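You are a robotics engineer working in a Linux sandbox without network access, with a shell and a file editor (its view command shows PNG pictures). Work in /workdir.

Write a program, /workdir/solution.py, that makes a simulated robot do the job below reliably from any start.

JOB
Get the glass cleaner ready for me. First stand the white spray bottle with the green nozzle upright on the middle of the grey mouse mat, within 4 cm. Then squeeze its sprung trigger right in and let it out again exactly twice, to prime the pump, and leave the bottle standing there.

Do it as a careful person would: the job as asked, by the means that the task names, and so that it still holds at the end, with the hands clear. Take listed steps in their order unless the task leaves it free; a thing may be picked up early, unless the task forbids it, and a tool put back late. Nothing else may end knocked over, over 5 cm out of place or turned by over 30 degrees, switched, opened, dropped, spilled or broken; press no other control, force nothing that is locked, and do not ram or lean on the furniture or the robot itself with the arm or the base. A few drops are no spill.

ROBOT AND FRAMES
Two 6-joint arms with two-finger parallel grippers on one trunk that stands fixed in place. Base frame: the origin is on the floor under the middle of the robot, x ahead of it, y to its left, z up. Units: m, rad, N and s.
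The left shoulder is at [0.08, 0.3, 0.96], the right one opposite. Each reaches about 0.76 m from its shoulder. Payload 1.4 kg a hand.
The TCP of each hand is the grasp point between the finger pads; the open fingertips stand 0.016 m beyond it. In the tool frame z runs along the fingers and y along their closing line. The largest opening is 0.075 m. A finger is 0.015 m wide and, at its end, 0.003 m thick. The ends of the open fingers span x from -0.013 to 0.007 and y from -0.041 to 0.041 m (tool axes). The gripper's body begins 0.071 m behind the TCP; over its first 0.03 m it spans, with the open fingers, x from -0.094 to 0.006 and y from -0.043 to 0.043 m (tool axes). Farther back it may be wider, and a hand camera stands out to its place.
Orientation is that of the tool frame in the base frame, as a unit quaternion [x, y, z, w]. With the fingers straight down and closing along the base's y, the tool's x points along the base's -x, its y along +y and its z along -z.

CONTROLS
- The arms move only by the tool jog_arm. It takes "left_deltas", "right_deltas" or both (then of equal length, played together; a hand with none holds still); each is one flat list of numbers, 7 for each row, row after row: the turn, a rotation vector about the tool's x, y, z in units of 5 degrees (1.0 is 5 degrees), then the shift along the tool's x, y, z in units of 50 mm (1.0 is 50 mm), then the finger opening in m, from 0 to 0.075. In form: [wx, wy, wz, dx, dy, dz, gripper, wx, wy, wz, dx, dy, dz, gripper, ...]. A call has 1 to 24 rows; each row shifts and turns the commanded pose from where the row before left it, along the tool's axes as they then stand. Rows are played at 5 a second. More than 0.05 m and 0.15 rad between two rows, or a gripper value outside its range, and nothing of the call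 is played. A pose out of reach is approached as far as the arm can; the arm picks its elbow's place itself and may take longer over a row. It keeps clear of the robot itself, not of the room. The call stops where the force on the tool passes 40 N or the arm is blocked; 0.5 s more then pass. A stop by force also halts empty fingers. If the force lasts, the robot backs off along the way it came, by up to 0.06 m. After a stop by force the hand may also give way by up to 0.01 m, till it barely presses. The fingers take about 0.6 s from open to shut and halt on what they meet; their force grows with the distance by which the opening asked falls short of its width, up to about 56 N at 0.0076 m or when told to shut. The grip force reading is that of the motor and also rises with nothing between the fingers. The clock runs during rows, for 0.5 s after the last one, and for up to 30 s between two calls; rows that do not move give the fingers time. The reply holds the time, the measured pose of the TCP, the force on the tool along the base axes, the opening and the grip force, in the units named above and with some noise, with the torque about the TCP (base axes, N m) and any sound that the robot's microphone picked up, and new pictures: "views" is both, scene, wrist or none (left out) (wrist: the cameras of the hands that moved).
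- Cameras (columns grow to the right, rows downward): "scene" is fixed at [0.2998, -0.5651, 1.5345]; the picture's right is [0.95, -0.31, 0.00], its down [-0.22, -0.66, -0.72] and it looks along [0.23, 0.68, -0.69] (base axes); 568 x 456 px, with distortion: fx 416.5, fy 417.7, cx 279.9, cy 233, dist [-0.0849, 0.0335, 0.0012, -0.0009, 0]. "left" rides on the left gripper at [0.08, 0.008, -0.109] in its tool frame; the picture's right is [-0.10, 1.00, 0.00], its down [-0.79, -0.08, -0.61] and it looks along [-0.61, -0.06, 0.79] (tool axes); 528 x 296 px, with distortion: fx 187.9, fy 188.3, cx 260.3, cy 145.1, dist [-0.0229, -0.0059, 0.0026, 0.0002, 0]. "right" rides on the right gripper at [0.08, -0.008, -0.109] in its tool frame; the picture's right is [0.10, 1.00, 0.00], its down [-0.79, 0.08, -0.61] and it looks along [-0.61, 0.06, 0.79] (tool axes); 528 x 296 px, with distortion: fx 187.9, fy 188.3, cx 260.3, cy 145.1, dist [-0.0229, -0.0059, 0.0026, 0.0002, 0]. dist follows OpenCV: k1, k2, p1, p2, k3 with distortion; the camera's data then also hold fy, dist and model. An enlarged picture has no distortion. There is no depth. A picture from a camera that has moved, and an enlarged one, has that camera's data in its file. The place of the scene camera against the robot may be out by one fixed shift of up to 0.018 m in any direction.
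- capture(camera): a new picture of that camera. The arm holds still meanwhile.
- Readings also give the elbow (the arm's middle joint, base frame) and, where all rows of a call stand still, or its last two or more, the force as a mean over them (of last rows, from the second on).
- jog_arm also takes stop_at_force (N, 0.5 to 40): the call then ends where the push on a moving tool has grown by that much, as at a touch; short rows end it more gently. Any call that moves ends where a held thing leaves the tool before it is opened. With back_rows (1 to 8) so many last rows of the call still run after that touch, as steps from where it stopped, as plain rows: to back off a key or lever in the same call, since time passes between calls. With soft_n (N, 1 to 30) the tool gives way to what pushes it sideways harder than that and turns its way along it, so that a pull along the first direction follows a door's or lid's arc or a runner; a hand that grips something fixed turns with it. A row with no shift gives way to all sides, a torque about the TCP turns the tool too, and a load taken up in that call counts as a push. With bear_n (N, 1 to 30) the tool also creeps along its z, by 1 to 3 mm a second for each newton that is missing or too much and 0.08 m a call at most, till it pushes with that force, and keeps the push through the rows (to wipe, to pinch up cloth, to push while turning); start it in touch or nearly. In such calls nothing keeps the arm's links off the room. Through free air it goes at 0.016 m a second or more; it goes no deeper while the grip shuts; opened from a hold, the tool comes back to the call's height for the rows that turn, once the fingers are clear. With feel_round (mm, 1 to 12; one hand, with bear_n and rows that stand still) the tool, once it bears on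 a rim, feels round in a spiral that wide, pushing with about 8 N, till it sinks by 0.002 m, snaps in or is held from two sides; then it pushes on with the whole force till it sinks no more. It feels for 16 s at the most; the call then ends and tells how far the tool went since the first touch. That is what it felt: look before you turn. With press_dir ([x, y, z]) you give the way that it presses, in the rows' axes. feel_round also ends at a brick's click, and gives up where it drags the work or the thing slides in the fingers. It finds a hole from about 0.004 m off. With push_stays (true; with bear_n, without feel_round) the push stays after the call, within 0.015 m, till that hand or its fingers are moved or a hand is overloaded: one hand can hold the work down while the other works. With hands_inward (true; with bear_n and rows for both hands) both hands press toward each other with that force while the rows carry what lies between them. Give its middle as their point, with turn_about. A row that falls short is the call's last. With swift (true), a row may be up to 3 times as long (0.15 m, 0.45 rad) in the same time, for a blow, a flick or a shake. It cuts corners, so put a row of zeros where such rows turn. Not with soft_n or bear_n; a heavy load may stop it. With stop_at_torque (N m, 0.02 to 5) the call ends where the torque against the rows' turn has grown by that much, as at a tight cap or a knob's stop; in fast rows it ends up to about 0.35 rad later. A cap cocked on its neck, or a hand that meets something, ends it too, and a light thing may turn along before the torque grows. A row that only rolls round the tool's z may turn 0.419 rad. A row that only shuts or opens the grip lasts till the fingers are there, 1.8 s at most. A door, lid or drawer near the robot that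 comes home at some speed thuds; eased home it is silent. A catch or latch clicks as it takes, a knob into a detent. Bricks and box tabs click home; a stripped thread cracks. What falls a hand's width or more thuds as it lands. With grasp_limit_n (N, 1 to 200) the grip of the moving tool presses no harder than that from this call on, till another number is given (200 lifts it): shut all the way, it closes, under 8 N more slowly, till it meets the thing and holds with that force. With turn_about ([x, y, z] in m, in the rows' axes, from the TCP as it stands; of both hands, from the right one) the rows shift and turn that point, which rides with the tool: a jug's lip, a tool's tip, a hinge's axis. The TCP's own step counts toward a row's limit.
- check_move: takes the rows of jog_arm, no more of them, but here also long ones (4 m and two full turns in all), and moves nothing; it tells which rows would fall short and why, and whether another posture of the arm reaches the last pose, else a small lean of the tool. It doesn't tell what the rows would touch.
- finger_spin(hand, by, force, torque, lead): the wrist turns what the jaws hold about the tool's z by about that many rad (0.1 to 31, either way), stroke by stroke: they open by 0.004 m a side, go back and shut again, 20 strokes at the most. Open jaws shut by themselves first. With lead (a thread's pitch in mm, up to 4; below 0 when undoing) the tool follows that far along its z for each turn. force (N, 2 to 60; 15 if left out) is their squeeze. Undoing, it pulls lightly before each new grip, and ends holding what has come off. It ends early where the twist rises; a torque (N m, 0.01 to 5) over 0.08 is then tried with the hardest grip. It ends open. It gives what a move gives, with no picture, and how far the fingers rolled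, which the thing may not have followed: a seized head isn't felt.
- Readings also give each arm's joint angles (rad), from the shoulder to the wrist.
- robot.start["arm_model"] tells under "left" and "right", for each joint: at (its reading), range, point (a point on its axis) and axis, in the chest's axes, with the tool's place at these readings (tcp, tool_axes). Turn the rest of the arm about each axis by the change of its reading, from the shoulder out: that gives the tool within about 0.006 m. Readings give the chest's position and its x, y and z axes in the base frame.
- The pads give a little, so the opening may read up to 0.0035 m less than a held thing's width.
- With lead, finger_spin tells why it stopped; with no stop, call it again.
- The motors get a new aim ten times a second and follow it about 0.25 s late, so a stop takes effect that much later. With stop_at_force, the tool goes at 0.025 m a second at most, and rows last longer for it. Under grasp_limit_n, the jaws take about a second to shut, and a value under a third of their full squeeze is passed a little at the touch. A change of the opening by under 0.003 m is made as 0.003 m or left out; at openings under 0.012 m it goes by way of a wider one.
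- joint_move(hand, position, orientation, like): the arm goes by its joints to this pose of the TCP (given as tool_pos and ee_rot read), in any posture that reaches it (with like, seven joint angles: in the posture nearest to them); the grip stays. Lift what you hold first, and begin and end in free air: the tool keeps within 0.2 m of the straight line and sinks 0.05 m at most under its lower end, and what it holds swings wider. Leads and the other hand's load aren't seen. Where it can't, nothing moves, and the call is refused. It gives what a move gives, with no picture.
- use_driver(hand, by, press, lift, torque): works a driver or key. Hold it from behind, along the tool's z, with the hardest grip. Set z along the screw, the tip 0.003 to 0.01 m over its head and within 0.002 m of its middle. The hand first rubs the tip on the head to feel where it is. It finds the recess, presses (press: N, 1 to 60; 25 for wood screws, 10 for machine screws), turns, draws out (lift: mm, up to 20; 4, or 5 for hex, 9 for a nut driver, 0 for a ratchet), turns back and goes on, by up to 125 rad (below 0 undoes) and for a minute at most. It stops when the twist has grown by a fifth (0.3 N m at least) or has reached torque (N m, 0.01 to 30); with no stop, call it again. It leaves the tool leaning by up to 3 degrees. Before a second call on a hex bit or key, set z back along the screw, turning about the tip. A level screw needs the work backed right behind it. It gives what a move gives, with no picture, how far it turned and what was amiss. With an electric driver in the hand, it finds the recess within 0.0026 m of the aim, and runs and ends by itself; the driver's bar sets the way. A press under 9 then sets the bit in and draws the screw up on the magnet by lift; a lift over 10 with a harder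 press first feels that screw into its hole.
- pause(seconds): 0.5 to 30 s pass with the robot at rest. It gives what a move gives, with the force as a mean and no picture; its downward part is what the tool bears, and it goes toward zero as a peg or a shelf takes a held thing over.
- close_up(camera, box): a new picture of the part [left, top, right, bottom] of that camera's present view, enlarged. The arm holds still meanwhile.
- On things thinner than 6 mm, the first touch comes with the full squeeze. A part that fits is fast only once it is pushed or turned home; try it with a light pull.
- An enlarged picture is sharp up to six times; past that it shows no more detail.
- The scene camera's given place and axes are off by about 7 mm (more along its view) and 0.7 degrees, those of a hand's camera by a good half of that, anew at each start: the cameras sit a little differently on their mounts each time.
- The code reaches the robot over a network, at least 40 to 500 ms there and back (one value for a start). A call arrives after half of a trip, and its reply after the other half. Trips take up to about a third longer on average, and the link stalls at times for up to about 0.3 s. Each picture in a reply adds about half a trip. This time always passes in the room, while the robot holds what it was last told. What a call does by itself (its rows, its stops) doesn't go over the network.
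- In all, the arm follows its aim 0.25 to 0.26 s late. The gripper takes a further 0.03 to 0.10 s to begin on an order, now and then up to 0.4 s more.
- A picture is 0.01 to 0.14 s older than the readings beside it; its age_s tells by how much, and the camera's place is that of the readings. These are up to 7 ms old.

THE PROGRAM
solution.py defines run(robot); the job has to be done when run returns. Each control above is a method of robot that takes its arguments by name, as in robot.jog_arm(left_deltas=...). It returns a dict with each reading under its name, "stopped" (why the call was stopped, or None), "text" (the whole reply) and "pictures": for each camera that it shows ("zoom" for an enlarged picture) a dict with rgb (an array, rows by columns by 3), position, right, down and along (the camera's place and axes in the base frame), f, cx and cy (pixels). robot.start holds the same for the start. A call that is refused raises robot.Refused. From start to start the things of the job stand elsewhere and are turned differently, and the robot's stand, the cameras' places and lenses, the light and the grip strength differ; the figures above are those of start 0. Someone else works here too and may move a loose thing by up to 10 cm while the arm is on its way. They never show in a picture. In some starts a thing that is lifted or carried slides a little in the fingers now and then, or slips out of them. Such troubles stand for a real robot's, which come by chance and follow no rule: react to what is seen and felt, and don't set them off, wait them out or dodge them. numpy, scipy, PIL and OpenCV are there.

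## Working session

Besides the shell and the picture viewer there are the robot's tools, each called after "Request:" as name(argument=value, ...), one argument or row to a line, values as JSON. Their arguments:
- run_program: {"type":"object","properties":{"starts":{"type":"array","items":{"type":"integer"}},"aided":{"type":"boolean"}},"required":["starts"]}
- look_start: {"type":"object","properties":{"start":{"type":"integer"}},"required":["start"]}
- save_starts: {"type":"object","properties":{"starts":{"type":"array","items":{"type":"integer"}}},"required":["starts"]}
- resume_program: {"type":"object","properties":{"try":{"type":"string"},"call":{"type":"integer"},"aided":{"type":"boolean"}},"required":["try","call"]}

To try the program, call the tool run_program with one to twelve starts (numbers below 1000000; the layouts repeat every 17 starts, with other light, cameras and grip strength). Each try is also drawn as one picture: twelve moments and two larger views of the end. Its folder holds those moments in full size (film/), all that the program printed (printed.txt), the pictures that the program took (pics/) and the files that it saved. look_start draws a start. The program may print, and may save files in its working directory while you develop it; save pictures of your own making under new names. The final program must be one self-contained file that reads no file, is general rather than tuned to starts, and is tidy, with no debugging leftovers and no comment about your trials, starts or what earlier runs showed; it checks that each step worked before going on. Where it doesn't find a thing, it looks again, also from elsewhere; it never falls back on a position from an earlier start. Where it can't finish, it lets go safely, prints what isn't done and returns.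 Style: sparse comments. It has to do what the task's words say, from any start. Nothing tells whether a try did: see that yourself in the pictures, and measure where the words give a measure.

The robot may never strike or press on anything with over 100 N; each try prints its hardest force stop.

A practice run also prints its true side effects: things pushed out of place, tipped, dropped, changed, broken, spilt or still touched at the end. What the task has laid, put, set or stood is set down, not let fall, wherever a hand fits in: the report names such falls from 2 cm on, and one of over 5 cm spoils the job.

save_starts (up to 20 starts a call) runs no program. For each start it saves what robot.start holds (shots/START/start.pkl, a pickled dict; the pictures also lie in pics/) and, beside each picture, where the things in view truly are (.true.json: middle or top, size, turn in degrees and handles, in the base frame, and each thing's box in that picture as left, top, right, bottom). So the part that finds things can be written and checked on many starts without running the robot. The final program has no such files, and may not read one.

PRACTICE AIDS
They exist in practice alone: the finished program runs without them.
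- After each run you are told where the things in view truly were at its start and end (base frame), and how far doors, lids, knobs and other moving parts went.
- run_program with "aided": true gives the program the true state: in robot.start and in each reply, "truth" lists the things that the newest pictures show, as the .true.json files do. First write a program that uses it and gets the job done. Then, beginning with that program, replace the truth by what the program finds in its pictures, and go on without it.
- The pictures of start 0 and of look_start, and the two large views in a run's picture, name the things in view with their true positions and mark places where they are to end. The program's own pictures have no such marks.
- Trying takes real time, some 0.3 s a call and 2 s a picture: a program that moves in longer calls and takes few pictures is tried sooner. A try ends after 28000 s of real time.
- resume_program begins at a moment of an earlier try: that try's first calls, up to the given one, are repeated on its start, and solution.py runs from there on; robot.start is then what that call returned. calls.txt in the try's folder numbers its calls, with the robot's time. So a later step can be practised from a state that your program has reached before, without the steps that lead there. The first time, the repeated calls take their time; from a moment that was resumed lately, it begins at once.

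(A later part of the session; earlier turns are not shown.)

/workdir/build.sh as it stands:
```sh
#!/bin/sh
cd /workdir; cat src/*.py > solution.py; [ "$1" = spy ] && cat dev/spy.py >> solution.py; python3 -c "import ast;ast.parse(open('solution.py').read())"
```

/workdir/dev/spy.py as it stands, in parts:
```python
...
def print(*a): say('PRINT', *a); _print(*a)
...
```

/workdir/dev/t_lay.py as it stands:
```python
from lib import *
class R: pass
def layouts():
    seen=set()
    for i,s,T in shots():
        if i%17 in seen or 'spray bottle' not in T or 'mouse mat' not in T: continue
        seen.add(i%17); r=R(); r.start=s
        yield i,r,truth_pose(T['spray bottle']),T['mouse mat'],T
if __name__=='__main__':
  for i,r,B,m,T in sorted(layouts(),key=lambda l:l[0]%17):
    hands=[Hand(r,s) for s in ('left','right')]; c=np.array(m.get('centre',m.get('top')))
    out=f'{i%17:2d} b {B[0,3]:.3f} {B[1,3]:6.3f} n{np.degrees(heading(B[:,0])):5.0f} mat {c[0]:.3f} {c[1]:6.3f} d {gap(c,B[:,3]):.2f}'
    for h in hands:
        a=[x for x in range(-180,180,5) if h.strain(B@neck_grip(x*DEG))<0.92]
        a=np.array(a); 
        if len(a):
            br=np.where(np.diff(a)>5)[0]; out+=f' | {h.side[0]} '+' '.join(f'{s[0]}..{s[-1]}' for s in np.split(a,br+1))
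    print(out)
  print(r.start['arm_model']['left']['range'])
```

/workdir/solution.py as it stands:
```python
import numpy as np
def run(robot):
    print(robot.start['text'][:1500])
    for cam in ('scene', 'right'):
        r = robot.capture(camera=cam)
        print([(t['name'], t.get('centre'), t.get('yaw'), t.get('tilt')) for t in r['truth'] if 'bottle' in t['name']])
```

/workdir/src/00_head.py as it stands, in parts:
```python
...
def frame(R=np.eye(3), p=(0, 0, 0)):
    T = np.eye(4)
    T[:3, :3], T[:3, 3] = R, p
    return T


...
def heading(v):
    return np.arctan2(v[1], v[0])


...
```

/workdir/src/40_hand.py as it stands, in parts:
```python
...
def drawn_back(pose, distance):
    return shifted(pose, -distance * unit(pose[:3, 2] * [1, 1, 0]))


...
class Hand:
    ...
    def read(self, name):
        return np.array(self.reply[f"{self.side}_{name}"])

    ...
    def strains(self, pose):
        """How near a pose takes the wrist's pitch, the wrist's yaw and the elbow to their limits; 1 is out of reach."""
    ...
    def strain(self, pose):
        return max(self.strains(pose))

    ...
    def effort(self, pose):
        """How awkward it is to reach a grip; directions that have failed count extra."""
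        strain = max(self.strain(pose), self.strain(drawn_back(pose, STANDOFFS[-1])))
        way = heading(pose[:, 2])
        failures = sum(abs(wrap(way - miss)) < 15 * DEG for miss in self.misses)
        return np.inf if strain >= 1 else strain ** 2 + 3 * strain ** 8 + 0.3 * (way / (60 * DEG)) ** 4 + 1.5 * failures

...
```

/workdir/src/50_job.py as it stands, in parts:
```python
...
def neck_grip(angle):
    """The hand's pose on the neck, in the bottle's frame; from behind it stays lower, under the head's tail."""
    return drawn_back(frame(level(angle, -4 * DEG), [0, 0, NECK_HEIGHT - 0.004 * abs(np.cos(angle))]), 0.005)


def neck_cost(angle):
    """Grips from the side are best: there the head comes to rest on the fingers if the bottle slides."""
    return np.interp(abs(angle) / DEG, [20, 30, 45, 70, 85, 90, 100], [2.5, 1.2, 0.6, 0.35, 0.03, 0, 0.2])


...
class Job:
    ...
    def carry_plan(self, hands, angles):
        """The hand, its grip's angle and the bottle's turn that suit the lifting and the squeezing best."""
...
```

Request:
resume_program(
  try="034_start2009",
  call=18,
  aided=true,
)

```text
start 2009: the program ran to its end; ended at 43 s after 2 calls; force stops 0; side effects: glass spray tipped; glass spray on the floor; glass spray was dropped, not set down; picture: runs/036_start2009/film.png
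truly, at the start (base frame, m): spray bottle middle [0.692, -0.116, 0.935], turned -150.0 degrees; mouse mat middle [0.498, 0.096, 0.802], turned 105.0 degrees; spray bottle trigger middle [0.724, -0.097, 1.025], turned to -0.0 degrees (shut 0.0, open 20.0); dial middle [0.78, 0.34, 0.848], turned to 0.0 degrees (shut 0.0, open 355.0); timer middle [0.78, 0.34, 0.817], turned -100.0 degrees; mobile phone middle [0.75, 0.108, 0.805], turned -115.0 degrees; yellow order book cover middle [0.651, 0.101, 0.63], turned to -0.0 degrees (shut 0.0, open 185.0); yellow order book middle [0.647, 0.1, 0.625], turned -6.0 degrees
truly, at the end (base frame, m): spray bottle middle [0.581, -0.306, 0.81], turned -49.0 degrees; mouse mat middle [0.498, 0.096, 0.802], turned 105.0 degrees; spray bottle trigger middle [0.507, -0.308, 0.873], turned to -0.0 degrees (shut 0.0, open 20.0); red hardback notebook middle [0.891, -0.228, 0.864], turned 0.0 degrees; plastic folder middle [0.892, -0.203, 0.851], turned 0.0 degrees; red hardback notebook cover middle [0.894, -0.235, 0.865], turned to 0.0 degrees (shut 0.0, open 185.0); tablet cover middle [0.991, -0.045, 0.943], turned to -0.0 degrees (shut 0.0, open 180.0); maroon notebook middle [0.894, -0.211, 0.849], turned 0.0 degrees; maroon notebook cover middle [0.899, -0.217, 0.85], turned to 0.0 degrees (shut 0.0, open 180.0); mobile phone middle [0.75, 0.108, 0.805], turned -115.0 degrees; white notebook middle [0.893, -0.283, 0.843], turned 0.0 degrees; white notebook cover middle [0.9, -0.293, 0.844], turned to 0.1 degrees (shut 0.0, open 180.0)
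truly, parts that move: spray bottle trigger turns from 0 (shut) to 20 (open) degrees: -0 at the start, -0 to -0 on the way, -0 at the end; dial turns from 0 (shut) to 355 (open) degrees: 0 at the start, 0 to 0 on the way, 0 at the end; yellow order book cover turns from 0 (shut) to 185 (open) degrees: -0 at the start, -0 to -0 on the way, -0 at the end; red hardback notebook cover turns from 0 (shut) to 185 (open) degrees: -0 at the start, -0 to -0 on the way, 0 at the end; maroon notebook cover turns from 0 (shut) to 180 (open) degrees: 0 at the start, 0 to 0 on the way, 0 at the end; white notebook cover turns from 0 (shut) to 180 (open) degrees: 0 at the start, 0 to 0.1 on the way, 0.1 at the end; tablet cover turns from 0 (shut) to 180 (open) degrees: -0 at the start, -0 to -0 on the way, -0 at the end
clock: 42.0
left_tool_pos: [0.2788, 0.6115, 1.0394]
left_ee_rot: [-0.325, 0.631, 0.327, 0.624]
left_wrist_force: [1.0, 1.3, -0.5]
left_wrist_torque: [0.0, 0.0, 0.04]
left_grip_width: 0.0749
left_finger_force: 0.1
left_joint angles: [-0.958, -0.398, 0.0, 2.697, -0.719, 1.573, -0.007]
left_elbow: [0.013, 0.2331, 1.203]
right_tool_pos: [0.66, -0.0947, 1.1468]
right_ee_rot: [0.129, 0.565, 0.02, 0.815]
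right_wrist_force: [1.6, -0.1, 2.7]
right_wrist_torque: [-0.02, -0.03, 0.0]
right_grip_width: 0.0
right_finger_force: 33.0
right_joint angles: [0.489, 0.639, 0.0, 1.454, -0.944, 2.215, -0.016]
right_elbow: [0.2169, -0.2169, 1.1721]
right joints allow a turn about the tool's z of: [1.92, -1.92]
chest position: [-0.0001, 0.0001, 0.96]
chest axes: [[1.0, 0.0, 0.0], [0.0, 1.0, 0.0], [0.0, 0.0, 1.0]]
stopped in row 7 (right hand): the held thing left the tool; the commanded pose is now the measured one
[('spray bottle', [0.662, -0.236, 0.83], -46.0, 9), ('spray bottle trigger', [0.636, -0.195, 0.915], None, None)]
[('spray bottle', [0.63, -0.281, 0.826], -45.0, 17), ('spray bottle trigger', [0.583, -0.27, 0.911], None, None)]
```

```bash
cd /workdir && python3 - <<'EOF'
import glob,re,numpy as np
rows=[]
for d in sorted(glob.glob('runs/0*_start*')):
    if int(d[5:8])<17: continue
    fs=glob.glob(d+'/spy.txt')
    if not fs: continue
    L=open(fs[0]).read().split('\n')
    last=None; pend=None
    for l in L:
        m=re.match(r'\s+(slid|track) [\d.]+ hand \[\s*([-\d.]+)\s+([-\d.]+)\s+([-\d.]+)\s*\] yaw ([-\d.]+) pitch ([-\d.]+) roll ([-\d.]+)',l)
        if m:
            v=np.array(m.groups()[1:],float)
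            if pend is not None:
                rows.append((d[5:],pend,v,'')); pend=None
            last=v
        m=re.match(r'#\d+ t\d+ [lr] n24 .* w([\d.]+)/0 ',l)
        if m and last is not None:
            if 'left the tool' in l: rows.append((d[5:],last,None,'LOST'))
            else: pend=last
print(len(rows))
for lo,hi in ((0,25),(25,50),(50,70),(70,80),(80,110)):
    R=[r for r in rows if lo<=abs(r[1][3])<hi]
    big=[r for r in R if r[3] or r[2][2]-r[1][2]>8 or abs(r[2][4]-r[1][4])>8 or abs(r[2][0]-r[1][0])>6]
    print(f'--- {lo}-{hi}: hops {len(R)} slid {len(big)} lost {sum(bool(r[3]) for r in R)}')
    for r in big: print('  ',r[0],'yaw %.0f z %.0f'%(r[1][3],r[1][2]), r[3] or 'd(creep,side,sink,yaw,pitch,roll)='+str((r[2]-r[1]).round(0)))
EOF
cat dev/t_plan.py | head -40
```

```text
104
--- 0-25: hops 6 slid 3 lost 3
   018_start14 yaw -12 z 186 LOST
   018_start14 yaw -11 z 189 LOST
   018_start14 yaw -7 z 188 LOST
--- 25-50: hops 27 slid 2 lost 0
   026_start83 yaw -49 z 180 d(creep,side,sink,yaw,pitch,roll)=[ 4.  0.  7.  0. -8. -1.]
   032_start115 yaw 42 z 181 d(creep,side,sink,yaw,pitch,roll)=[  9.   0.   7.  -8. -11.   3.]
--- 50-70: hops 16 slid 6 lost 0
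   023_start0 yaw 68 z 182 d(creep,side,sink,yaw,pitch,roll)=[-5. -1. 19. -6.  6. -5.]
   023_start34 yaw 65 z 183 d(creep,side,sink,yaw,pitch,roll)=[-1. -1.  9. 18. 28. -2.]
   023_start34 yaw 52 z 199 d(creep,side,sink,yaw,pitch,roll)=[ 12.   1.   7.  31. -22.   1.]
   024_start75 yaw 70 z 185 d(creep,side,sink,yaw,pitch,roll)=[  3.  -0.  21.  20. -14.  -3.]
   026_start80 yaw 70 z 183 d(creep,side,sink,yaw,pitch,roll)=[ 3.  0. 15.  8. -7.  2.]
   033_start5 yaw 65 z 182 d(creep,side,sink,yaw,pitch,roll)=[ 5. -1. 14.  6. -6. -5.]
--- 70-80: hops 10 slid 2 lost 0
   025_start75 yaw 70 z 185 d(creep,side,sink,yaw,pitch,roll)=[  2.  -0.  25.  28. -12.  -8.]
   026_start76 yaw -70 z 183 d(creep,side,sink,yaw,pitch,roll)=[ 0. -0.  1.  5. -8. -2.]
--- 80-110: hops 45 slid 7 lost 0
   018_start0 yaw 91 z 188 d(creep,side,sink,yaw,pitch,roll)=[-8.  1.  4. -2. -1. -1.]
   019_start34 yaw 90 z 186 d(creep,side,sink,yaw,pitch,roll)=[-10.  -0.   2.  -1.   1.  -2.]
   025_start34 yaw 90 z 186 d(creep,side,sink,yaw,pitch,roll)=[ -6.  -0.  18.  11. -16.  -1.]
   026_start77 yaw 96 z 186 d(creep,side,sink,yaw,pitch,roll)=[  1.   0.  20.   6. -10.  -1.]
   026_start79 yaw 95 z 186 d(creep,side,sink,yaw,pitch,roll)=[ -3.  -1.  20.  13. -11.  -4.]
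   028_start21 yaw 91 z 184 d(creep,side,sink,yaw,pitch,roll)=[ -2.   0.  22.   9. -13.   0.]
   029_start4 yaw 90 z 186 d(creep,side,sink,yaw,pitch,roll)=[ 1. -0. -2. -2. -8.  0.]
from t_lay import *
for i,r,B,m,T in sorted(layouts(),key=lambda l:l[0]%17):
    j=Job(r); j.bottle=B; j.mat=frame(p=m.get('centre',m.get('top'))); t=time.time()
    h,a,turn=j.carry_plan(j.hands,np.arange(-100,101,5)*DEG); E=standing(j.mat[:3,3],heading(B[:,0])+turn); c,h2,side=j.squeeze_plan(E); g=neck_grip(a)
    print(f'{i%17:2d} {h.side:5s} grip {a/DEG:4.0f} turn {turn/DEG:3.0f} pick hd {heading((B@g)[:,2])/DEG:4.0f} st {h.strain(B@g):.2f} {h.strain(drawn_back(B@g,.16)):.2f} place hd {heading((E@g)[:,2])/DEG:4.0f} st {h.strain(E@g):.2f} {h.strain(drawn_back(E@g,.11)):.2f} | {h2.side:5s} {side:2d} hd {heading((E@trigger_grip(side))[:,2])/DEG:4.0f} cost {c:.2f} st {h2.strain(drawn_back(E@trigger_grip(side),.16)):.2f} t {time.time()-t:.1f}')
```

```bash
cd /workdir && ./build.sh && cat dev/t_lay.py | head -20; cat > dev/t_alt.py <<'EOF'
from t_lay import *
for i,r,B,m,T in sorted(layouts(),key=lambda l:l[0]%17):
    j=Job(r); j.bottle=B; j.mat=frame(p=m.get('centre',m.get('top')))
    h,a,turn=j.carry_plan(j.hands,np.arange(-100,101,5)*DEG)
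    s=f'{i%17:2d} B {B[0,3]:.2f} {B[1,3]:.2f} {heading(B[:,0])/DEG:4.0f} | now {h.side[0]} {a/DEG:4.0f} turn {turn/DEG:3.0f} |'
    if abs(a)<69*DEG:
      for hand in j.hands:
        for sg in (1,-1):
          o=[]
          for ang in (45,55,65,75,90,105,120,135):
            G=B@neck_grip(sg*ang*DEG); e=hand.effort(G)
            if e<np.inf: o.append(f'{sg*ang}(hd{heading(G[:,2])/DEG:.0f} '+'/'.join('%.2f'%x for x in hand.strains(G))+f' {hand.strain(drawn_back(G,.115)):.2f})')
          if o: s+=f'\n      {hand.side[0]}: '+' '.join(o)
    print(s)
EOF
cd dev && python3 t_alt.py
```

```text
from lib import *
class R: pass
def layouts():
    seen=set()
    for i,s,T in shots():
        if i%17 in seen or 'spray bottle' not in T or 'mouse mat' not in T: continue
        seen.add(i%17); r=R(); r.start=s
        yield i,r,truth_pose(T['spray bottle']),T['mouse mat'],T
if __name__=='__main__':
  for i,r,B,m,T in sorted(layouts(),key=lambda l:l[0]%17):
    hands=[Hand(r,s) for s in ('left','right')]; c=np.array(m.get('centre',m.get('top')))
    out=f'{i%17:2d} b {B[0,3]:.3f} {B[1,3]:6.3f} n{np.degrees(heading(B[:,0])):5.0f} mat {c[0]:.3f} {c[1]:6.3f} d {gap(c,B[:,3]):.2f}'
    for h in hands:
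        a=[x for x in range(-180,180,5) if h.strain(B@neck_grip(x*DEG))<0.92]
        a=np.array(a); 
        if len(a):
            br=np.where(np.diff(a)>5)[0]; out+=f' | {h.side[0]} '+' '.join(f'{s[0]}..{s[-1]}' for s in np.split(a,br+1))
    print(out)
  print(r.start['arm_model']['left']['range'])
 0 B 0.73 0.06  -63 | now l   65 turn  20 |
      l: 45(hd-18 -0.40/0.02/0.50 0.20) 55(hd-8 -0.42/0.19/0.54 0.24) 65(hd2 -0.50/0.35/0.63 0.44) 75(hd12 -0.62/0.51/0.77 0.62)
      r: 75(hd12 -1.01/0.26/0.99 0.32) 90(hd27 -0.87/0.02/0.92 0.02) 105(hd42 -0.96/0.22/0.97 0.27)
 1 B 0.65 -0.09   -6 | now r   55 turn -30 |
      l: -45(hd-51 -0.41/0.29/0.53 0.36) -55(hd-61 -0.51/0.45/0.66 0.55) -65(hd-71 -0.66/0.60/0.83 0.72)
      r: 45(hd39 0.04/0.34/-0.12 0.45) 55(hd49 -0.01/0.50/0.02 0.63) 65(hd59 -0.08/0.65/0.20 0.80) 75(hd69 -0.14/0.80/0.41 0.95)
 2 B 0.71 -0.13   -0 | now r   50 turn -40 |
      r: 45(hd45 -0.25/0.50/0.37 0.62) 55(hd55 -0.35/0.65/0.55 0.79) 65(hd65 -0.48/0.80/0.77 0.94)
 3 B 0.69 -0.12   30 | now r  -45 turn  60 |
      l: -45(hd-15 -0.86/0.30/0.93 0.37) -55(hd-25 -0.76/0.14/0.85 0.17) -65(hd-35 -0.74/0.02/0.83 0.03) -75(hd-45 -0.79/0.19/0.87 0.23)
      r: -45(hd-15 -0.17/0.52/0.28 0.64) -55(hd-25 -0.27/0.67/0.46 0.81) -65(hd-35 -0.37/0.81/0.68 0.96)
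 4 B 0.63 -0.14  -76 | now r   90 turn  20 |
 5 B 0.69 -0.05  -36 | now r   85 turn -20 |
 6 B 0.75 -0.19   94 | now r  -85 turn   0 |
 7 B 0.71 -0.12  -25 | now r   65 turn -20 |
      r: 45(hd20 -0.14/0.07/0.16 0.35) 55(hd30 -0.18/0.24/0.21 0.31) 65(hd40 -0.24/0.40/0.32 0.51) 75(hd50 -0.33/0.56/0.48 0.68) 90(hd65 -0.52/0.78/0.79 0.92)
 8 B 0.69 -0.11   68 | now r  -80 turn  60 |
 9 B 0.65 -0.14 -105 | now r   95 turn  40 |
10 B 0.68 -0.08   77 | now r  -75 turn  30 |
11 B 0.73 -0.04  -91 | now r   95 turn  30 |
12 B 0.69 -0.08  -27 | now r   70 turn -20 |
13 B 0.68 -0.08   10 | now r   45 turn -40 |
      l: -45(hd-35 -0.51/0.06/0.63 0.13) -55(hd-45 -0.55/0.22/0.67 0.27) -65(hd-55 -0.65/0.38/0.78 0.47) -75(hd-65 -0.84/0.53/0.93 0.64)
      r: 45(hd55 -0.24/0.59/0.39 0.72) 55(hd65 -0.34/0.74/0.59 0.88)
      r: -45(hd-35 -0.42/0.86/0.78 1.00)
14 B 0.75 -0.04   49 | now r  -45 turn  70 |
      l: -65(hd-16 -0.94/0.16/0.96 0.20) -75(hd-26 -0.89/0.00/0.93 0.00) -90(hd-41 -1.02/0.24/0.99 0.30)
      r: -45(hd4 -0.65/0.28/0.78 0.34) -55(hd-6 -0.80/0.43/0.90 0.53)
15 B 0.74 -0.04   75 | now r  -55 turn   0 |
      l: -90(hd-15 -0.86/0.19/0.91 0.23) -105(hd-30 -0.81/0.06/0.88 0.07) -120(hd-45 -0.96/0.30/0.97 0.37)
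      r: -45(hd30 -0.52/0.15/0.64 0.19) -55(hd20 -0.50/0.02/0.62 0.14) -65(hd10 -0.53/0.18/0.65 0.23) -75(hd-0 -0.61/0.34/0.74 0.42) -90(hd-15 -0.91/0.57/0.97 0.69)
16 B 0.69 -0.10  -16 | now r   60 turn -20 |
      l: -45(hd-61 -0.93/0.45/0.97 0.55)
      r: 45(hd29 -0.08/0.20/0.07 0.38) 55(hd39 -0.13/0.36/0.16 0.46) 65(hd49 -0.20/0.52/0.31 0.65) 75(hd59 -0.30/0.67/0.49 0.81)
```

```bash
cd /workdir && (cd dev && python3 t_plan.py | grep -E "^ ?(0|1|2|3|7|13|14|15|16) " | cut -c1-125); python3 - <<'EOF'
p='src/50_job.py'; s=open(p).read()
old="np.interp(abs(angle) / DEG, [20, 30, 45, 70, 85, 90, 100], [2.5, 1.2, 0.6, 0.35, 0.03, 0, 0.2])"
new="np.interp(abs(angle) / DEG, [20, 45, 55, 65, 75, 85, 90, 100], [6, 3.5, 1.8, 0.6, 0.25, 0.03, 0, 0.2])"
assert old in s; open(p,'w').write(s.replace(old,new))
EOF
./build.sh; echo; cd dev && python3 t_plan.py | cut -c1-125
```

```text
 0 left  grip   65 turn  20 pick hd    2 st 0.63 0.48 place hd   22 st 0.62 0.79 | right  1 hd   47 cost 0.91 st 0.23 t 0.0
 1 right grip   55 turn -30 pick hd   49 st 0.50 0.70 place hd   19 st 0.49 0.60 | right  1 hd   54 cost 0.30 st 0.45 t 0.1
 2 right grip   50 turn -40 pick hd   50 st 0.57 0.76 place hd   10 st 0.53 0.66 | right  1 hd   50 cost 0.36 st 0.56 t 0.1
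 3 right grip  -45 turn  60 pick hd  -15 st 0.52 0.70 place hd   45 st 0.23 0.57 | left  -1 hd    0 cost 0.79 st 0.83 t 0.1
 7 right grip   65 turn -20 pick hd   40 st 0.40 0.56 place hd   20 st 0.41 0.52 | right  1 hd   45 cost 0.36 st 0.58 t 0.1
13 right grip   45 turn -40 pick hd   55 st 0.59 0.78 place hd   15 st 0.57 0.69 | right  1 hd   60 cost 0.38 st 0.42 t 0.1
14 right grip  -45 turn  70 pick hd    4 st 0.78 0.38 place hd   74 st 0.57 0.50 | right -1 hd   29 cost 0.42 st 0.48 t 0.0
15 right grip  -55 turn   0 pick hd   20 st 0.62 0.31 place hd   20 st 0.35 0.45 | left  -1 hd  -15 cost 0.40 st 0.97 t 0.0
16 right grip   60 turn -20 pick hd   44 st 0.44 0.61 place hd   24 st 0.39 0.49 | right  1 hd   54 cost 0.35 st 0.51 t 0.1

 0 left  grip   65 turn  20 pick hd    2 st 0.63 0.48 place hd   22 st 0.62 0.79 | right  1 hd   47 cost 0.91 st 0.23 t 0.1
 1 right grip   65 turn -30 pick hd   59 st 0.65 0.87 place hd   29 st 0.33 0.41 | right  1 hd   54 cost 0.30 st 0.45 t 0.1
 2 right grip   60 turn -40 pick hd   60 st 0.72 0.92 place hd   20 st 0.37 0.47 | right  1 hd   50 cost 0.36 st 0.56 t 0.0
 3 right grip  -55 turn  60 pick hd  -25 st 0.67 0.87 place hd   35 st 0.22 0.56 | left  -1 hd    0 cost 0.79 st 0.83 t 0.1
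 4 right grip   90 turn  20 pick hd   14 st 0.23 0.65 place hd   34 st 0.25 0.26 | right  1 hd   34 cost 0.11 st 0.42 t 0.1
 5 right grip   85 turn -20 pick hd   49 st 0.45 0.61 place hd   29 st 0.32 0.41 | right  1 hd   34 cost 0.19 st 0.51 t 0.1
 6 right grip  -85 turn   0 pick hd    9 st 0.38 0.39 place hd    9 st 0.58 0.78 | right -1 hd    4 cost 1.82 st 1.18 t 0.0
 7 right grip   70 turn -20 pick hd   45 st 0.48 0.65 place hd   25 st 0.32 0.49 | right  1 hd   45 cost 0.36 st 0.58 t 0.1
 8 right grip  -80 turn  60 pick hd  -12 st 0.48 0.66 place hd   48 st 0.38 0.21 | right -1 hd   38 cost 0.28 st 0.33 t 0.1
 9 right grip   95 turn  40 pick hd  -10 st 0.43 0.62 place hd   30 st 0.21 0.35 | right  1 hd   25 cost 0.14 st 0.48 t 0.0
10 right grip  -85 turn  50 pick hd   -8 st 0.46 0.64 place hd   42 st 0.44 0.18 | right -1 hd   37 cost 0.33 st 0.31 t 0.1
11 right grip   95 turn  30 pick hd    4 st 0.59 0.39 place hd   34 st 0.40 0.19 | right  1 hd   29 cost 0.20 st 0.35 t 0.1
12 right grip   75 turn -20 pick hd   48 st 0.48 0.66 place hd   28 st 0.27 0.39 | right  1 hd   43 cost 0.26 st 0.52 t 0.1
13 right grip   55 turn -40 pick hd   65 st 0.74 0.94 place hd   25 st 0.42 0.52 | right  1 hd   60 cost 0.38 st 0.42 t 0.1
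14 right grip  -55 turn  70 pick hd   -6 st 0.90 0.57 place hd   64 st 0.46 0.31 | right -1 hd   29 cost 0.42 st 0.48 t 0.0
15 right grip  -70 turn  20 pick hd    5 st 0.69 0.36 place hd   25 st 0.27 0.38 | left  -1 hd    5 cost 0.61 st 0.78 t 0.0
16 right grip   65 turn -20 pick hd   49 st 0.52 0.71 place hd   29 st 0.30 0.39 | right  1 hd   54 cost 0.35 st 0.51 t 0.1
```

```bash
cd /workdir && python3 - <<'EOF'
p='src/50_job.py'; s=open(p).read()
old="[20, 45, 55, 65, 75, 85, 90, 100], [6, 3.5, 1.8, 0.6, 0.25, 0.03, 0, 0.2]"
new="[20, 50, 65, 75, 85, 90, 100], [7, 4.2, 0.6, 0.25, 0.03, 0, 0.2]"
assert old in s; open(p,'w').write(s.replace(old,new))
EOF
./build.sh; cd dev && python3 t_plan.py | grep -E "^ ?(0|1|2|3|7|13|14|15|16) " | cut -c1-125; python3 - <<'EOF'
from t_lay import *
r=next(layouts())[1]; print(np.degrees(r.start['arm_model']['right']['range']).round(0).tolist())
EOF
```

```text
 0 left  grip   65 turn  20 pick hd    2 st 0.63 0.48 place hd   22 st 0.62 0.79 | right  1 hd   47 cost 0.91 st 0.23 t 0.1
 1 right grip   65 turn -30 pick hd   59 st 0.65 0.87 place hd   29 st 0.33 0.41 | right  1 hd   54 cost 0.30 st 0.45 t 0.1
 2 right grip   65 turn -40 pick hd   65 st 0.80 1.00 place hd   25 st 0.28 0.46 | right  1 hd   50 cost 0.36 st 0.56 t 0.0
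 3 left  grip  -75 turn  40 pick hd  -45 st 0.87 0.25 place hd   -5 st 0.53 0.72 | left  -1 hd  -20 cost 2.11 st 1.29 t 0.1
 7 right grip   70 turn -20 pick hd   45 st 0.48 0.65 place hd   25 st 0.32 0.49 | right  1 hd   45 cost 0.36 st 0.58 t 0.1
13 right grip   60 turn -50 pick hd   70 st 0.81 1.01 place hd   20 st 0.50 0.61 | right  1 hd   50 cost 0.24 st 0.44 t 0.1
14 left  grip  -85 turn  10 pick hd  -36 st 0.96 0.22 place hd  -26 st 0.58 0.79 | left  -1 hd  -31 cost 0.90 st 0.88 t 0.0
15 right grip  -70 turn  20 pick hd    5 st 0.69 0.36 place hd   25 st 0.27 0.38 | left  -1 hd    5 cost 0.61 st 0.78 t 0.1
16 right grip   65 turn -20 pick hd   49 st 0.52 0.71 place hd   29 st 0.30 0.39 | right  1 hd   54 cost 0.35 st 0.51 t 0.1
[[-148.0, 173.0], [-88.0, 118.0], [0.0, 0.0], [2.0, 175.0], [-88.0, 88.0], [2.0, 178.0], [-118.0, 118.0]]
```

```bash
cd /workdir && ./build.sh spy
```

```text
(no output)
```

Request:
run_program(
  starts=[2009,14,115,19,20,31],
  aided=true,
)

```text
start 2009: the program ran to its end; ended at 322 s after 121 calls; force stops 0; side effects: none; picture: runs/037_start2009/film.png
truly, at the start (base frame, m): spray bottle middle [0.692, -0.116, 0.935], turned -150.0 degrees; mouse mat middle [0.498, 0.096, 0.802], turned 105.0 degrees; spray bottle trigger middle [0.724, -0.097, 1.025], turned to -0.0 degrees (shut 0.0, open 20.0); dial middle [0.78, 0.34, 0.848], turned to 0.0 degrees (shut 0.0, open 355.0); timer middle [0.78, 0.34, 0.817], turned -100.0 degrees; mobile phone middle [0.75, 0.108, 0.805], turned -115.0 degrees; yellow order book cover middle [0.651, 0.101, 0.63], turned to -0.0 degrees (shut 0.0, open 185.0); yellow order book middle [0.647, 0.1, 0.625], turned -6.0 degrees
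truly, at the end (base frame, m): spray bottle middle [0.491, 0.088, 0.938], turned -57.0 degrees; mouse mat middle [0.498, 0.096, 0.802], turned 105.0 degrees; spray bottle trigger middle [0.471, 0.119, 1.029], turned to -0.0 degrees (shut 0.0, open 20.0)
truly, parts that move: spray bottle trigger turns from 0 (shut) to 20 (open) degrees: -0 at the start, -0 to 20 on the way, -0 at the end; dial turns from 0 (shut) to 355 (open) degrees: 0 at the start, 0 to 0 on the way, 0 at the end; yellow order book cover turns from 0 (shut) to 185 (open) degrees: -0 at the start, -0 to -0 on the way, -0 at the end; red hardback notebook cover turns from 0 (shut) to 185 (open) degrees: -0 at the start, -0 to -0 on the way, -0 at the end; maroon notebook cover turns from 0 (shut) to 180 (open) degrees: 0 at the start, 0 to 0 on the way, 0 at the end; lilac notebook cover turns from 0 (shut) to 180 (open) degrees: 0 at the start, 0 to 0 on the way, 0 at the end; tablet cover turns from 0 (shut) to 180 (open) degrees: -0 at the start, -0 to -0 on the way, -0 at the end; white notebook cover turns from 0 (shut) to 180 (open) degrees: 0 at the start, 0 to 0 on the way, 0 at the end
Starting again: the left arm did not get through: row 7 (row 7: the arm is stretched; short by 0.004 m and 0.0 rad)
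Starting again: the left arm did not get through: row 7 (row 7: the arm is stretched; short by 0.003 m and 0.0 rad)
Done: the bottle stands on the middle of the mat and its pump is primed.

start 14: the program ran to its end; ended at 158 s after 55 calls; force stops 0; side effects: none; picture: runs/037_start14/film.png
truly, at the start (base frame, m): spray bottle middle [0.752, -0.033, 0.935], turned -131.0 degrees; mouse mat middle [0.519, 0.232, 0.802], turned 79.0 degrees; spray bottle trigger middle [0.776, -0.005, 1.025], turned to -0.0 degrees (shut 0.0, open 20.0); mobile phone middle [0.75, 0.158, 0.805], turned -115.0 degrees; yellow order book cover middle [0.651, 0.151, 0.63], turned to -0.0 degrees (shut 0.0, open 185.0); yellow order book middle [0.647, 0.15, 0.625], turned -6.0 degrees; dial middle [0.78, 0.39, 0.848], turned to 0.0 degrees (shut 0.0, open 355.0); timer middle [0.78, 0.39, 0.817], turned -100.0 degrees
truly, at the end (base frame, m): spray bottle middle [0.513, 0.233, 0.938], turned -53.0 degrees; mouse mat middle [0.519, 0.232, 0.802], turned 79.0 degrees; spray bottle trigger middle [0.491, 0.262, 1.029], turned to -0.0 degrees (shut 0.0, open 20.0)
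truly, parts that move: spray bottle trigger turns from 0 (shut) to 20 (open) degrees: -0 at the start, -0 to 20 on the way, -0 at the end; yellow order book cover turns from 0 (shut) to 185 (open) degrees: -0 at the start, -0 to -0 on the way, -0 at the end; dial turns from 0 (shut) to 355 (open) degrees: 0 at the start, 0 to 0 on the way, 0 at the end; small brown notebook cover turns from 0 (shut) to 180 (open) degrees: -0 at the start, -0 to -0 on the way, -0 at the end; white notebook cover turns from 0 (shut) to 180 (open) degrees: 0 at the start, 0 to 0 on the way, 0 at the end; lilac notebook cover turns from 0 (shut) to 180 (open) degrees: 0 at the start, 0 to 0 on the way, 0 at the end; red hardback notebook cover turns from 0 (shut) to 185 (open) degrees: -0 at the start, -0 to -0 on the way, -0 at the end; maroon notebook cover turns from 0 (shut) to 180 (open) degrees: 0 at the start, 0 to 0 on the way, 0 at the end
Done: the bottle stands on the middle of the mat and its pump is primed.

start 115: the program ran to its end; ended at 203 s after 76 calls; force stops 0; side effects: none; picture: runs/037_start115/film.png
truly, at the start (base frame, m): spray bottle middle [0.685, -0.082, 0.935], turned -170.0 degrees; mouse mat middle [0.491, 0.216, 0.802], turned 44.0 degrees; spray bottle trigger middle [0.722, -0.075, 1.025], turned to -0.0 degrees (shut 0.0, open 20.0); dial middle [0.78, 0.34, 0.848], turned to 0.0 degrees (shut 0.0, open 355.0); timer middle [0.78, 0.34, 0.817], turned -100.0 degrees; mobile phone middle [0.75, 0.108, 0.805], turned -115.0 degrees; yellow order book cover middle [0.651, 0.101, 0.63], turned to -0.0 degrees (shut 0.0, open 185.0); yellow order book middle [0.647, 0.1, 0.625], turned -6.0 degrees
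truly, at the end (base frame, m): spray bottle middle [0.486, 0.202, 0.938], turned 126.0 degrees; mouse mat middle [0.491, 0.216, 0.802], turned 44.0 degrees; spray bottle trigger middle [0.507, 0.172, 1.029], turned to -0.0 degrees (shut 0.0, open 20.0); keyboard middle [0.65, 0.665, 0.813], turned -88.0 degrees
truly, parts that move: spray bottle trigger turns from 0 (shut) to 20 (open) degrees: -0 at the start, -0 to 20 on the way, -0 at the end; dial turns from 0 (shut) to 355 (open) degrees: 0 at the start, 0 to 0 on the way, 0 at the end; yellow order book cover turns from 0 (shut) to 185 (open) degrees: -0 at the start, -0 to -0 on the way, -0 at the end; red hardback notebook cover turns from 0 (shut) to 185 (open) degrees: -0 at the start, -0 to -0 on the way, -0 at the end; lilac notebook cover turns from 0 (shut) to 180 (open) degrees: 0 at the start, 0 to 0 on the way, 0 at the end; white notebook cover turns from 0 (shut) to 180 (open) degrees: 0 at the start, 0 to 0 on the way, 0 at the end; red diary cover turns from 0 (shut) to 185 (open) degrees: -0 at the start, -0 to -0 on the way, -0 at the end; pink exercise book cover turns from 0 (shut) to 185 (open) degrees: -0 at the start, -0 to -0 on the way, -0 at the end
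Done: the bottle stands on the middle of the mat and its pump is primed.

start 19: the program ran to its end; ended at 169 s after 66 calls; force stops 0; side effects: none; picture: runs/037_start19/film.png
truly, at the start (base frame, m): spray bottle middle [0.71, -0.129, 0.935], turned 180.0 degrees; mouse mat middle [0.521, 0.106, 0.802], turned -97.0 degrees; spray bottle trigger middle [0.746, -0.129, 1.025], turned to -0.0 degrees (shut 0.0, open 20.0); dial middle [0.78, 0.34, 0.848], turned to 0.0 degrees (shut 0.0, open 355.0); timer middle [0.78, 0.34, 0.817], turned -100.0 degrees; mobile phone middle [0.75, 0.108, 0.805], turned -115.0 degrees; yellow order book cover middle [0.651, 0.101, 0.63], turned to -0.0 degrees (shut 0.0, open 185.0); yellow order book middle [0.647, 0.1, 0.625], turned -6.0 degrees
truly, at the end (base frame, m): spray bottle middle [0.519, 0.107, 0.938], turned 140.0 degrees; mouse mat middle [0.521, 0.106, 0.802], turned -97.0 degrees; spray bottle trigger middle [0.547, 0.083, 1.029], turned to -0.0 degrees (shut 0.0, open 20.0)
truly, parts that move: spray bottle trigger turns from 0 (shut) to 20 (open) degrees: -0 at the start, -0 to 20 on the way, -0 at the end; dial turns from 0 (shut) to 355 (open) degrees: 0 at the start, 0 to 0 on the way, 0 at the end; yellow order book cover turns from 0 (shut) to 185 (open) degrees: -0 at the start, -0 to -0 on the way, -0 at the end; red hardback notebook cover turns from 0 (shut) to 185 (open) degrees: -0 at the start, -0 to -0 on the way, -0 at the end; maroon notebook cover turns from 0 (shut) to 180 (open) degrees: 0 at the start, 0 to 0 on the way, 0 at the end; white notebook cover turns from 0 (shut) to 180 (open) degrees: 0 at the start, 0 to 0 on the way, 0 at the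 end; red diary cover turns from 0 (shut) to 185 (open) degrees: -0 at the start, -0 to -0 on the way, -0 at the end; small brown notebook cover turns from 0 (shut) to 180 (open) degrees: -0 at the start, -0 to -0 on the way, -0 at the end
Done: the bottle stands on the middle of the mat and its pump is primed.

start 20: the program ran to its end; ended at 987 s after 434 calls; force stops 0; side effects: none; picture: runs/037_start20/film.png
truly, at the start (base frame, m): spray bottle middle [0.692, -0.116, 0.935], turned -150.0 degrees; mouse mat middle [0.498, 0.096, 0.802], turned 105.0 degrees; spray bottle trigger middle [0.724, -0.097, 1.025], turned to -0.0 degrees (shut 0.0, open 20.0); dial middle [0.78, 0.34, 0.848], turned to 0.0 degrees (shut 0.0, open 355.0); timer middle [0.78, 0.34, 0.817], turned -100.0 degrees; mobile phone middle [0.75, 0.108, 0.805], turned -115.0 degrees; yellow order book cover middle [0.651, 0.101, 0.63], turned to -0.0 degrees (shut 0.0, open 185.0); yellow order book middle [0.647, 0.1, 0.625], turned -6.0 degrees
truly, at the end (base frame, m): spray bottle middle [0.726, -0.186, 0.928], turned -145.0 degrees; mouse mat middle [0.498, 0.096, 0.802], turned 105.0 degrees; spray bottle trigger middle [0.777, -0.208, 1.009], turned to -0.0 degrees (shut 0.0, open 20.0)
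truly, parts that move: spray bottle trigger turns from 0 (shut) to 20 (open) degrees: -0 at the start, -0 to -0 on the way, -0 at the end; dial turns from 0 (shut) to 355 (open) degrees: 0 at the start, 0 to 0 on the way, 0 at the end; yellow order book cover turns from 0 (shut) to 185 (open) degrees: -0 at the start, -0 to -0 on the way, -0 at the end; maroon notebook cover turns from 0 (shut) to 180 (open) degrees: 0 at the start, 0 to 0 on the way, -0 at the end; red hardback notebook cover turns from 0 (shut) to 185 (open) degrees: -0 at the start, -0 to -0 on the way, 0 at the end; tablet cover turns from 0 (shut) to 180 (open) degrees: -0 at the start, -0 to -0 on the way, -0 at the end; white notebook cover turns from 0 (shut) to 180 (open) degrees: 0 at the start, 0 to 0 on the way, -0 at the end; red diary cover turns from 0 (shut) to 185 (open) degrees: -0 at the start, -0 to -0 on the way, -0 at the end
Starting again: the left arm did not get through: row 8 (row 8: the arm is stretched; short by 0.004 m and 0.0 rad)
Starting again: the standing bottle or the mat is not to be seen
Starting again: the standing bottle or the mat is not to be seen
Starting again: the standing bottle or the mat is not to be seen
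Starting again: the standing bottle or the mat is not to be seen
Starting again: the standing bottle or the mat is not to be seen
Starting again: the standing bottle or the mat is not to be seen
Starting again: the standing bottle or the mat is not to be seen
Starting again: the standing bottle or the mat is not to be seen
Starting again: the standing bottle or the mat is not to be seen
Starting again: the standing bottle or the mat is not to be seen
Starting again: the standing bottle or the mat is not to be seen
Starting again: the standing bottle or the mat is not to be seen
Starting again: the standing bottle or the mat is not to be seen
Not done: the bottle was not seen standing on the middle of the mat.
Not done: the trigger was squeezed 0 of 2 times.

start 31: the program ran to its end; ended at 134 s after 57 calls; force stops 0; side effects: none; picture: runs/037_start31/film.png
truly, at the start (base frame, m): spray bottle middle [0.752, -0.033, 0.935], turned -131.0 degrees; mouse mat middle [0.519, 0.232, 0.802], turned 79.0 degrees; spray bottle trigger middle [0.776, -0.005, 1.025], turned to -0.0 degrees (shut 0.0, open 20.0); mobile phone middle [0.75, 0.158, 0.805], turned -115.0 degrees; yellow order book cover middle [0.651, 0.151, 0.63], turned to -0.0 degrees (shut 0.0, open 185.0); yellow order book middle [0.647, 0.15, 0.625], turned -6.0 degrees; dial middle [0.78, 0.39, 0.848], turned to 0.0 degrees (shut 0.0, open 355.0); timer middle [0.78, 0.39, 0.817], turned -100.0 degrees
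truly, at the end (base frame, m): spray bottle middle [0.515, 0.232, 0.938], turned -67.0 degrees; mouse mat middle [0.519, 0.232, 0.802], turned 79.0 degrees; spray bottle trigger middle [0.501, 0.266, 1.029], turned to -0.0 degrees (shut 0.0, open 20.0)
truly, parts that move: spray bottle trigger turns from 0 (shut) to 20 (open) degrees: -0 at the start, -0 to 20 on the way, -0 at the end; yellow order book cover turns from 0 (shut) to 185 (open) degrees: -0 at the start, -0 to -0 on the way, -0 at the end; dial turns from 0 (shut) to 355 (open) degrees: 0 at the start, 0 to 0 on the way, 0 at the end; small brown notebook cover turns from 0 (shut) to 180 (open) degrees: -0 at the start, -0 to -0 on the way, -0 at the end; red diary cover turns from 0 (shut) to 185 (open) degrees: -0 at the start, -0 to -0 on the way, -0 at the end; white notebook cover turns from 0 (shut) to 180 (open) degrees: 0 at the start, 0 to 0 on the way, 0 at the end; red hardback notebook cover turns from 0 (shut) to 185 (open) degrees: -0 at the start, -0 to -0 on the way, -0 at the end; lilac notebook cover turns from 0 (shut) to 180 (open) degrees: 0 at the start, 0 to 0 on the way, 0 at the end
Done: the bottle stands on the middle of the mat and its pump is primed.
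```

```bash
cd /workdir && sed -n '/^plan/,$p' runs/037_start20/spy.txt | grep -v "track\|fingers\|  mat " | cut -c1-150 | sed -n '1,1p;17,44p'; echo; grep -E "^plan|PRINT|slid|n24.*/0 " runs/037_start2009/spy.txt | cut -c1-130 | head -24; grep -h "^plan" runs/037_start{14,31,115,19}/spy.txt
```

```text
plan left grip -75 turn 40 from [ 689.5 -102.8  803. ] 30
  locate [ 708.4 -122.4  743.2] 31 hand [  9.4   1.4 195.6] yaw -75.7 pitch -4.3 roll -0.1 lean [-8.5 -0.7]
#14 t37 l n8 p [ 705.7 -120.9  979.3] F [-3.6  2.8  3.1] w56.1/56 f0   
PRINT Starting again: the left arm did not get through: row 8 (row 8: the arm is stretched; short by 0.004 m and 0.0 rad)
#15 t41 l n17 p [632.7 -51.2 957.7] F [ 5.  -4.5 -1.3] w56.1/56 f0   
#16 t46 l n24 p [ 508.   495.9 1017.1] F [ 5.4  2.  -1.1] w56.1/56 f0   
#17 t50 l n16 p [ 282.8  615.6 1047.6] F [1.  1.6 0.1] w56.1/56 f0   
#18   true [ 726. -186.  928.] yaw 35.0 tilt 32 trig -0.0 mat [498.  96.]
  afar 0.60 [ 747.9 -188.5  803. ] 49
#19   true [ 726. -186.  928.] yaw 35.0 tilt 32 trig -0.0 mat [498.  96.]
  afar 0.54 [ 745.7 -184.4  803. ] 29
#20 t56 l n7 p [ 370.3  519.1 1038.1] F [2.4 1.4 2.1] w56.1/56 f0   
#21 t58 r n6 p [ 370.8 -520.3 1042.6] F [ 1.9 -2.5 -1.3] w75.1/75 f0   
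#22   true [ 726. -186.  928.] yaw 35.0 tilt 32 trig -0.0 mat [498.  96.]
  afar 0.61 [ 748.1 -187.6  803. ] 49
#23   true [ 726. -186.  928.] yaw 35.0 tilt 32 trig -0.0 mat [498.  96.]
  afar 0.52 [ 741.  -187.5  803. ] 38
#24 t65 l n10 p [ 188.9  654.5 1036.9] F [ 0.3 -3.2 -0.9] w56.1/56 f0   
#25 t68 r n10 p [ 190.1 -654.3 1040. ] F [-2.4  2.2  0.1] w75.1/75 f0   
#26   true [ 726. -186.  928.] yaw 35.0 tilt 32 trig -0.0 mat [498.  96.]
  afar 0.60 [ 747.7 -189.4  803. ] 49
#27   true [ 726. -186.  928.] yaw 35.0 tilt 32 trig -0.0 mat [498.  96.]
  afar 0.53 [ 749.3 -182.8  803. ] 28
#28 t77 l n23 p [ 307.4  234.3 1093. ] F [-1.3  1.4 -2.2] w56.1/56 f0   
#29   true [ 726. -186.  928.] yaw 35.0 tilt 32 trig -0.0 mat [498.  96.]
  afar 0.57 [461.9  57.6 803. ] -73
#30   true [ 726. -186.  928.] yaw 35.0 tilt 32 trig -0.0 mat [498.  96.]
  afar 0.53 [462.3  61.9 803. ] -72
#31 t81 l n4 p [ 279.7  174.2 1093.1] F [1.  2.  0.2] w56.1/56 f0   

plan left grip -65 turn 20 from [ 695.  -113.5  803. ] 31
PRINT Starting again: the left arm did not get through: row 7 (row 7: the arm is stretched; short by 0.004 m and 0.0 rad)
plan left grip -80 turn 60 from [ 693.2 -113.2  803. ] 28
PRINT Starting again: the left arm did not get through: row 7 (row 7: the arm is stretched; short by 0.003 m and 0.0 rad)
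plan right grip -65 turn 60 from [ 689.8 -113.   803. ] 31
plan right grip -65 turn 60 from [ 687.8 -116.6  801.4] 30
  slid 0.75 hand [  4.2  -0.4 182.4] yaw -64.2 pitch -5.0 roll 0.1
#45 t117 r n24 p [ 499.8   85.1 1009.2] F [-1.2 -2.4  2.7] w32.4/0 f59   
  slid 0.70 hand [ 10.4   0.3 196.8] yaw -67.0 pitch -14.7 roll 2.8
  slid 0.73 hand [ 11.1   0.2 196.3] yaw -67.1 pitch -14.1 roll 3.0
plan right grip -80 turn 30 from [489.8  64.7 803. ] 93
plan right grip -80 turn 30 from [490.9  67.5 808. ] 92
  slid 0.74 hand [  4.2  -0.1 187.3] yaw -79.3 pitch -3.4 roll 0.3
#68 t181 r n24 p [ 501.6   98.3 1017.2] F [-2.7 -1.2  2.1] w34.2/0 f59   
  slid 0.73 hand [  1.4   0.6 209.6] yaw -107.9 pitch -18.3 roll 7.7
  slid 0.78 hand [  1.6   0.5 209.3] yaw -107.6 pitch -18.1 roll 7.3
plan right grip -95 turn -30 from [482.9  42.8 803. ] 151
plan right grip -95 turn -30 from [482.5  49.1 806. ] 149
  slid 0.72 hand [  5.3  -0.6 184.5] yaw -96.0 pitch -2.7 roll -0.5
#90 t245 r n24 p [499.8 100.2 995.7] F [-0.5  0.6  0.3] w30.2/0 f57   
  slid 0.72 hand [  4.3  -0.1 184.6] yaw -94.2 pitch -4.7 roll -0.2
  slid 0.76 hand [  4.2  -0.1 184.8] yaw -94.6 pitch -5.4 roll -0.1
PRINT Done: the bottle stands on the middle of the mat and its pump is primed.
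plan right grip -60 turn 70 from [748.3 -33.9 803. ] 49
plan right grip -60 turn 70 from [749.8 -37.7 814.5] 50
plan right grip -60 turn 70 from [764.  -68.3 803. ] 50
plan right grip -60 turn 60 from [750.6 -38.  814.5] 50
plan right grip 55 turn -40 from [ 667.5 -106.5  803. ] 10
plan right grip 55 turn -40 from [678.1 -79.7 807.1] 11
plan right grip 85 turn -30 from [471.1 181.1 803. ] -23
plan right grip 85 turn -30 from [472.6 199.4 812.6] -22
plan right grip 65 turn -40 from [ 720.  -140.1  803. ] -1
plan right grip 65 turn -40 from [ 726.6 -124.2  795.6] 0
```

```bash
cd /workdir && sed -n '/^plan/,$p' runs/037_start20/spy.txt | grep -v "fingers\|  mat " | cut -c1-130 | sed -n '2,24p'; echo; sed -n '/^plan/,$p' runs/037_start2009/spy.txt | grep -E "^#[0-9]+ t|locate|true" | cut -c1-130 | sed -n '7,18p'; python3 - <<'EOF'
from PIL import Image
import glob
fs=sorted(glob.glob('/workdir/runs/037_start20/pics/*.png'))[3:10]; print([f[-13:] for f in fs])
ims=[Image.open(f).convert('RGB') for f in fs[-3:]]
ims=[i.resize((int(i.width*330/i.height),330)) for i in ims]
o=Image.new('RGB',(sum(i.width for i in ims),330)); x=0
for i in ims: o.paste(i,(x,0)); x+=i.width
o.save('/workdir/dev/f20.png')
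EOF
```

```text
#4   true [ 692. -116.  935.] yaw 30.0 tilt 0 trig -0.0 mat [498.  96.]
#5 t18 l n24 p [ 592.5  191.3 1002.9] F [-4.5  0.7  2.1] w56.1/56 f0   
#6 t21 l n10 p [572.2  16.2 990. ] F [-2.8  2.7  0.3] w56.1/56 f0   
#7   true [ 692. -116.  935.] yaw 30.0 tilt 0 trig -0.0 mat [498.  96.]
  near 0.89
  locate [ 712.5 -121.7  783.6] 30 hand [196.7   0.2 206.4] yaw -74.1 pitch -6.0 roll 1.1 lean [-1.6  0. ]
#8 t26 l n12 p [638.4 -48.1 973.1] F [-5.   3.   0.9] w56.1/56 f0   
#9   true [ 692. -116.  935.] yaw 30.0 tilt 0 trig -0.0 mat [498.  96.]
  track 0.81 hand [100.8  -1.5 182.4] yaw -76.2 pitch -6.3 roll 0.1
  locate [ 709.7 -119.9  789.5] 30 hand [101.2  -1.5 183.6] yaw -76.2 pitch -5.6 roll 0.2 lean [-2.9 -0.3]
#10 t29 l n9 p [673.9 -84.3 975.1] F [-6.1  4.5  0.1] w56.1/56 f0   
#11   true [ 692. -116.  935.] yaw 30.0 tilt 0 trig -0.0 mat [498.  96.]
  track 0.83 hand [ 48.7   0.1 184.3] yaw -74.8 pitch -4.6 roll -0.4
  locate [ 708.5 -118.8  790.6] 30 hand [ 48.9   0.2 184.5] yaw -74.8 pitch -4.4 roll -0.2 lean [-3.2 -0.5]
#12 t32 l n8 p [ 702.7 -114.8  938.8] F [-5.2  3.7 -1.2] w56.1/56 f0   
#13   true [ 696. -120.  936.] yaw 30.0 tilt 3 trig -0.0 mat [498.  96.]
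  track 0.37 hand [ 16.7   4.5 156.2] yaw -75.2 pitch 1.6 roll -1.4
  near 0.58
  locate [ 708.4 -122.4  743.2] 31 hand [  9.4   1.4 195.6] yaw -75.7 pitch -4.3 roll -0.1 lean [-8.5 -0.7]
#14 t37 l n8 p [ 705.7 -120.9  979.3] F [-3.6  2.8  3.1] w56.1/56 f0   
PRINT Starting again: the left arm did not get through: row 8 (row 8: the arm is stretched; short by 0.004 m and 0.0 rad)
#15 t41 l n17 p [632.7 -51.2 957.7] F [ 5.  -4.5 -1.3] w56.1/56 f0   
#16 t46 l n24 p [ 508.   495.9 1017.1] F [ 5.4  2.  -1.1] w56.1/56 f0   

#9   true [ 692. -116.  935.] yaw 30.0 tilt 0 trig -0.0 mat [498.  96.]
  locate [ 710.2 -118.7  790.6] 30 hand [102.3  -1.2 184.1] yaw -64.6 pitch -5.2 roll 0.1 lean [-3.  -0.4]
#10 t29 l n10 p [669.5 -91.9 975.1] F [-6.6  3.9  0.6] w56.2/56 f0   
#11   true [ 692. -116.  935.] yaw 30.0 tilt 0 trig -0.0 mat [498.  96.]
  locate [ 710.4 -117.2  790.8] 30 hand [ 48.1  -2.6 184.3] yaw -65.1 pitch -4.1 roll -0.0 lean [-2.8 -0.5]
#12 t32 l n8 p [ 705.8 -114.1  952.9] F [-5.1  2.1  0.4] w56.2/56 f0   
#13   true [ 695. -118.  936.] yaw 30.0 tilt 1 trig -0.0 mat [498.  96.]
  locate [ 722.8 -125.3  772.6] 30 hand [ 20.3  -0.5 180.3] yaw -64.9 pitch 0.4 roll -0.7 lean [-1.8 -1. ]
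#14 t35 l n8 p [ 714.1 -119.7  955.8] F [ 3.6 -2.4 -0.7] w56.2/56 f1   
#15 t39 l n16 p [631.9 -64.3 949.9] F [-3.5  1.4 -2.2] w56.2/56 f0   
#16 t44 l n24 p [ 519.8  485.9 1012.3] F [ 4.   1.1 -0.4] w56.2/56 f0   
#17 t48 l n17 p [ 280.8  612.3 1034.6] F [2.8 0.1 1.5] w56.2/56 f0   
['005_scene.png', '/006_zoom.png', '/010_zoom.png', '/013_zoom.png', '/015_zoom.png', '/018_zoom.png', '025_scene.png']
```

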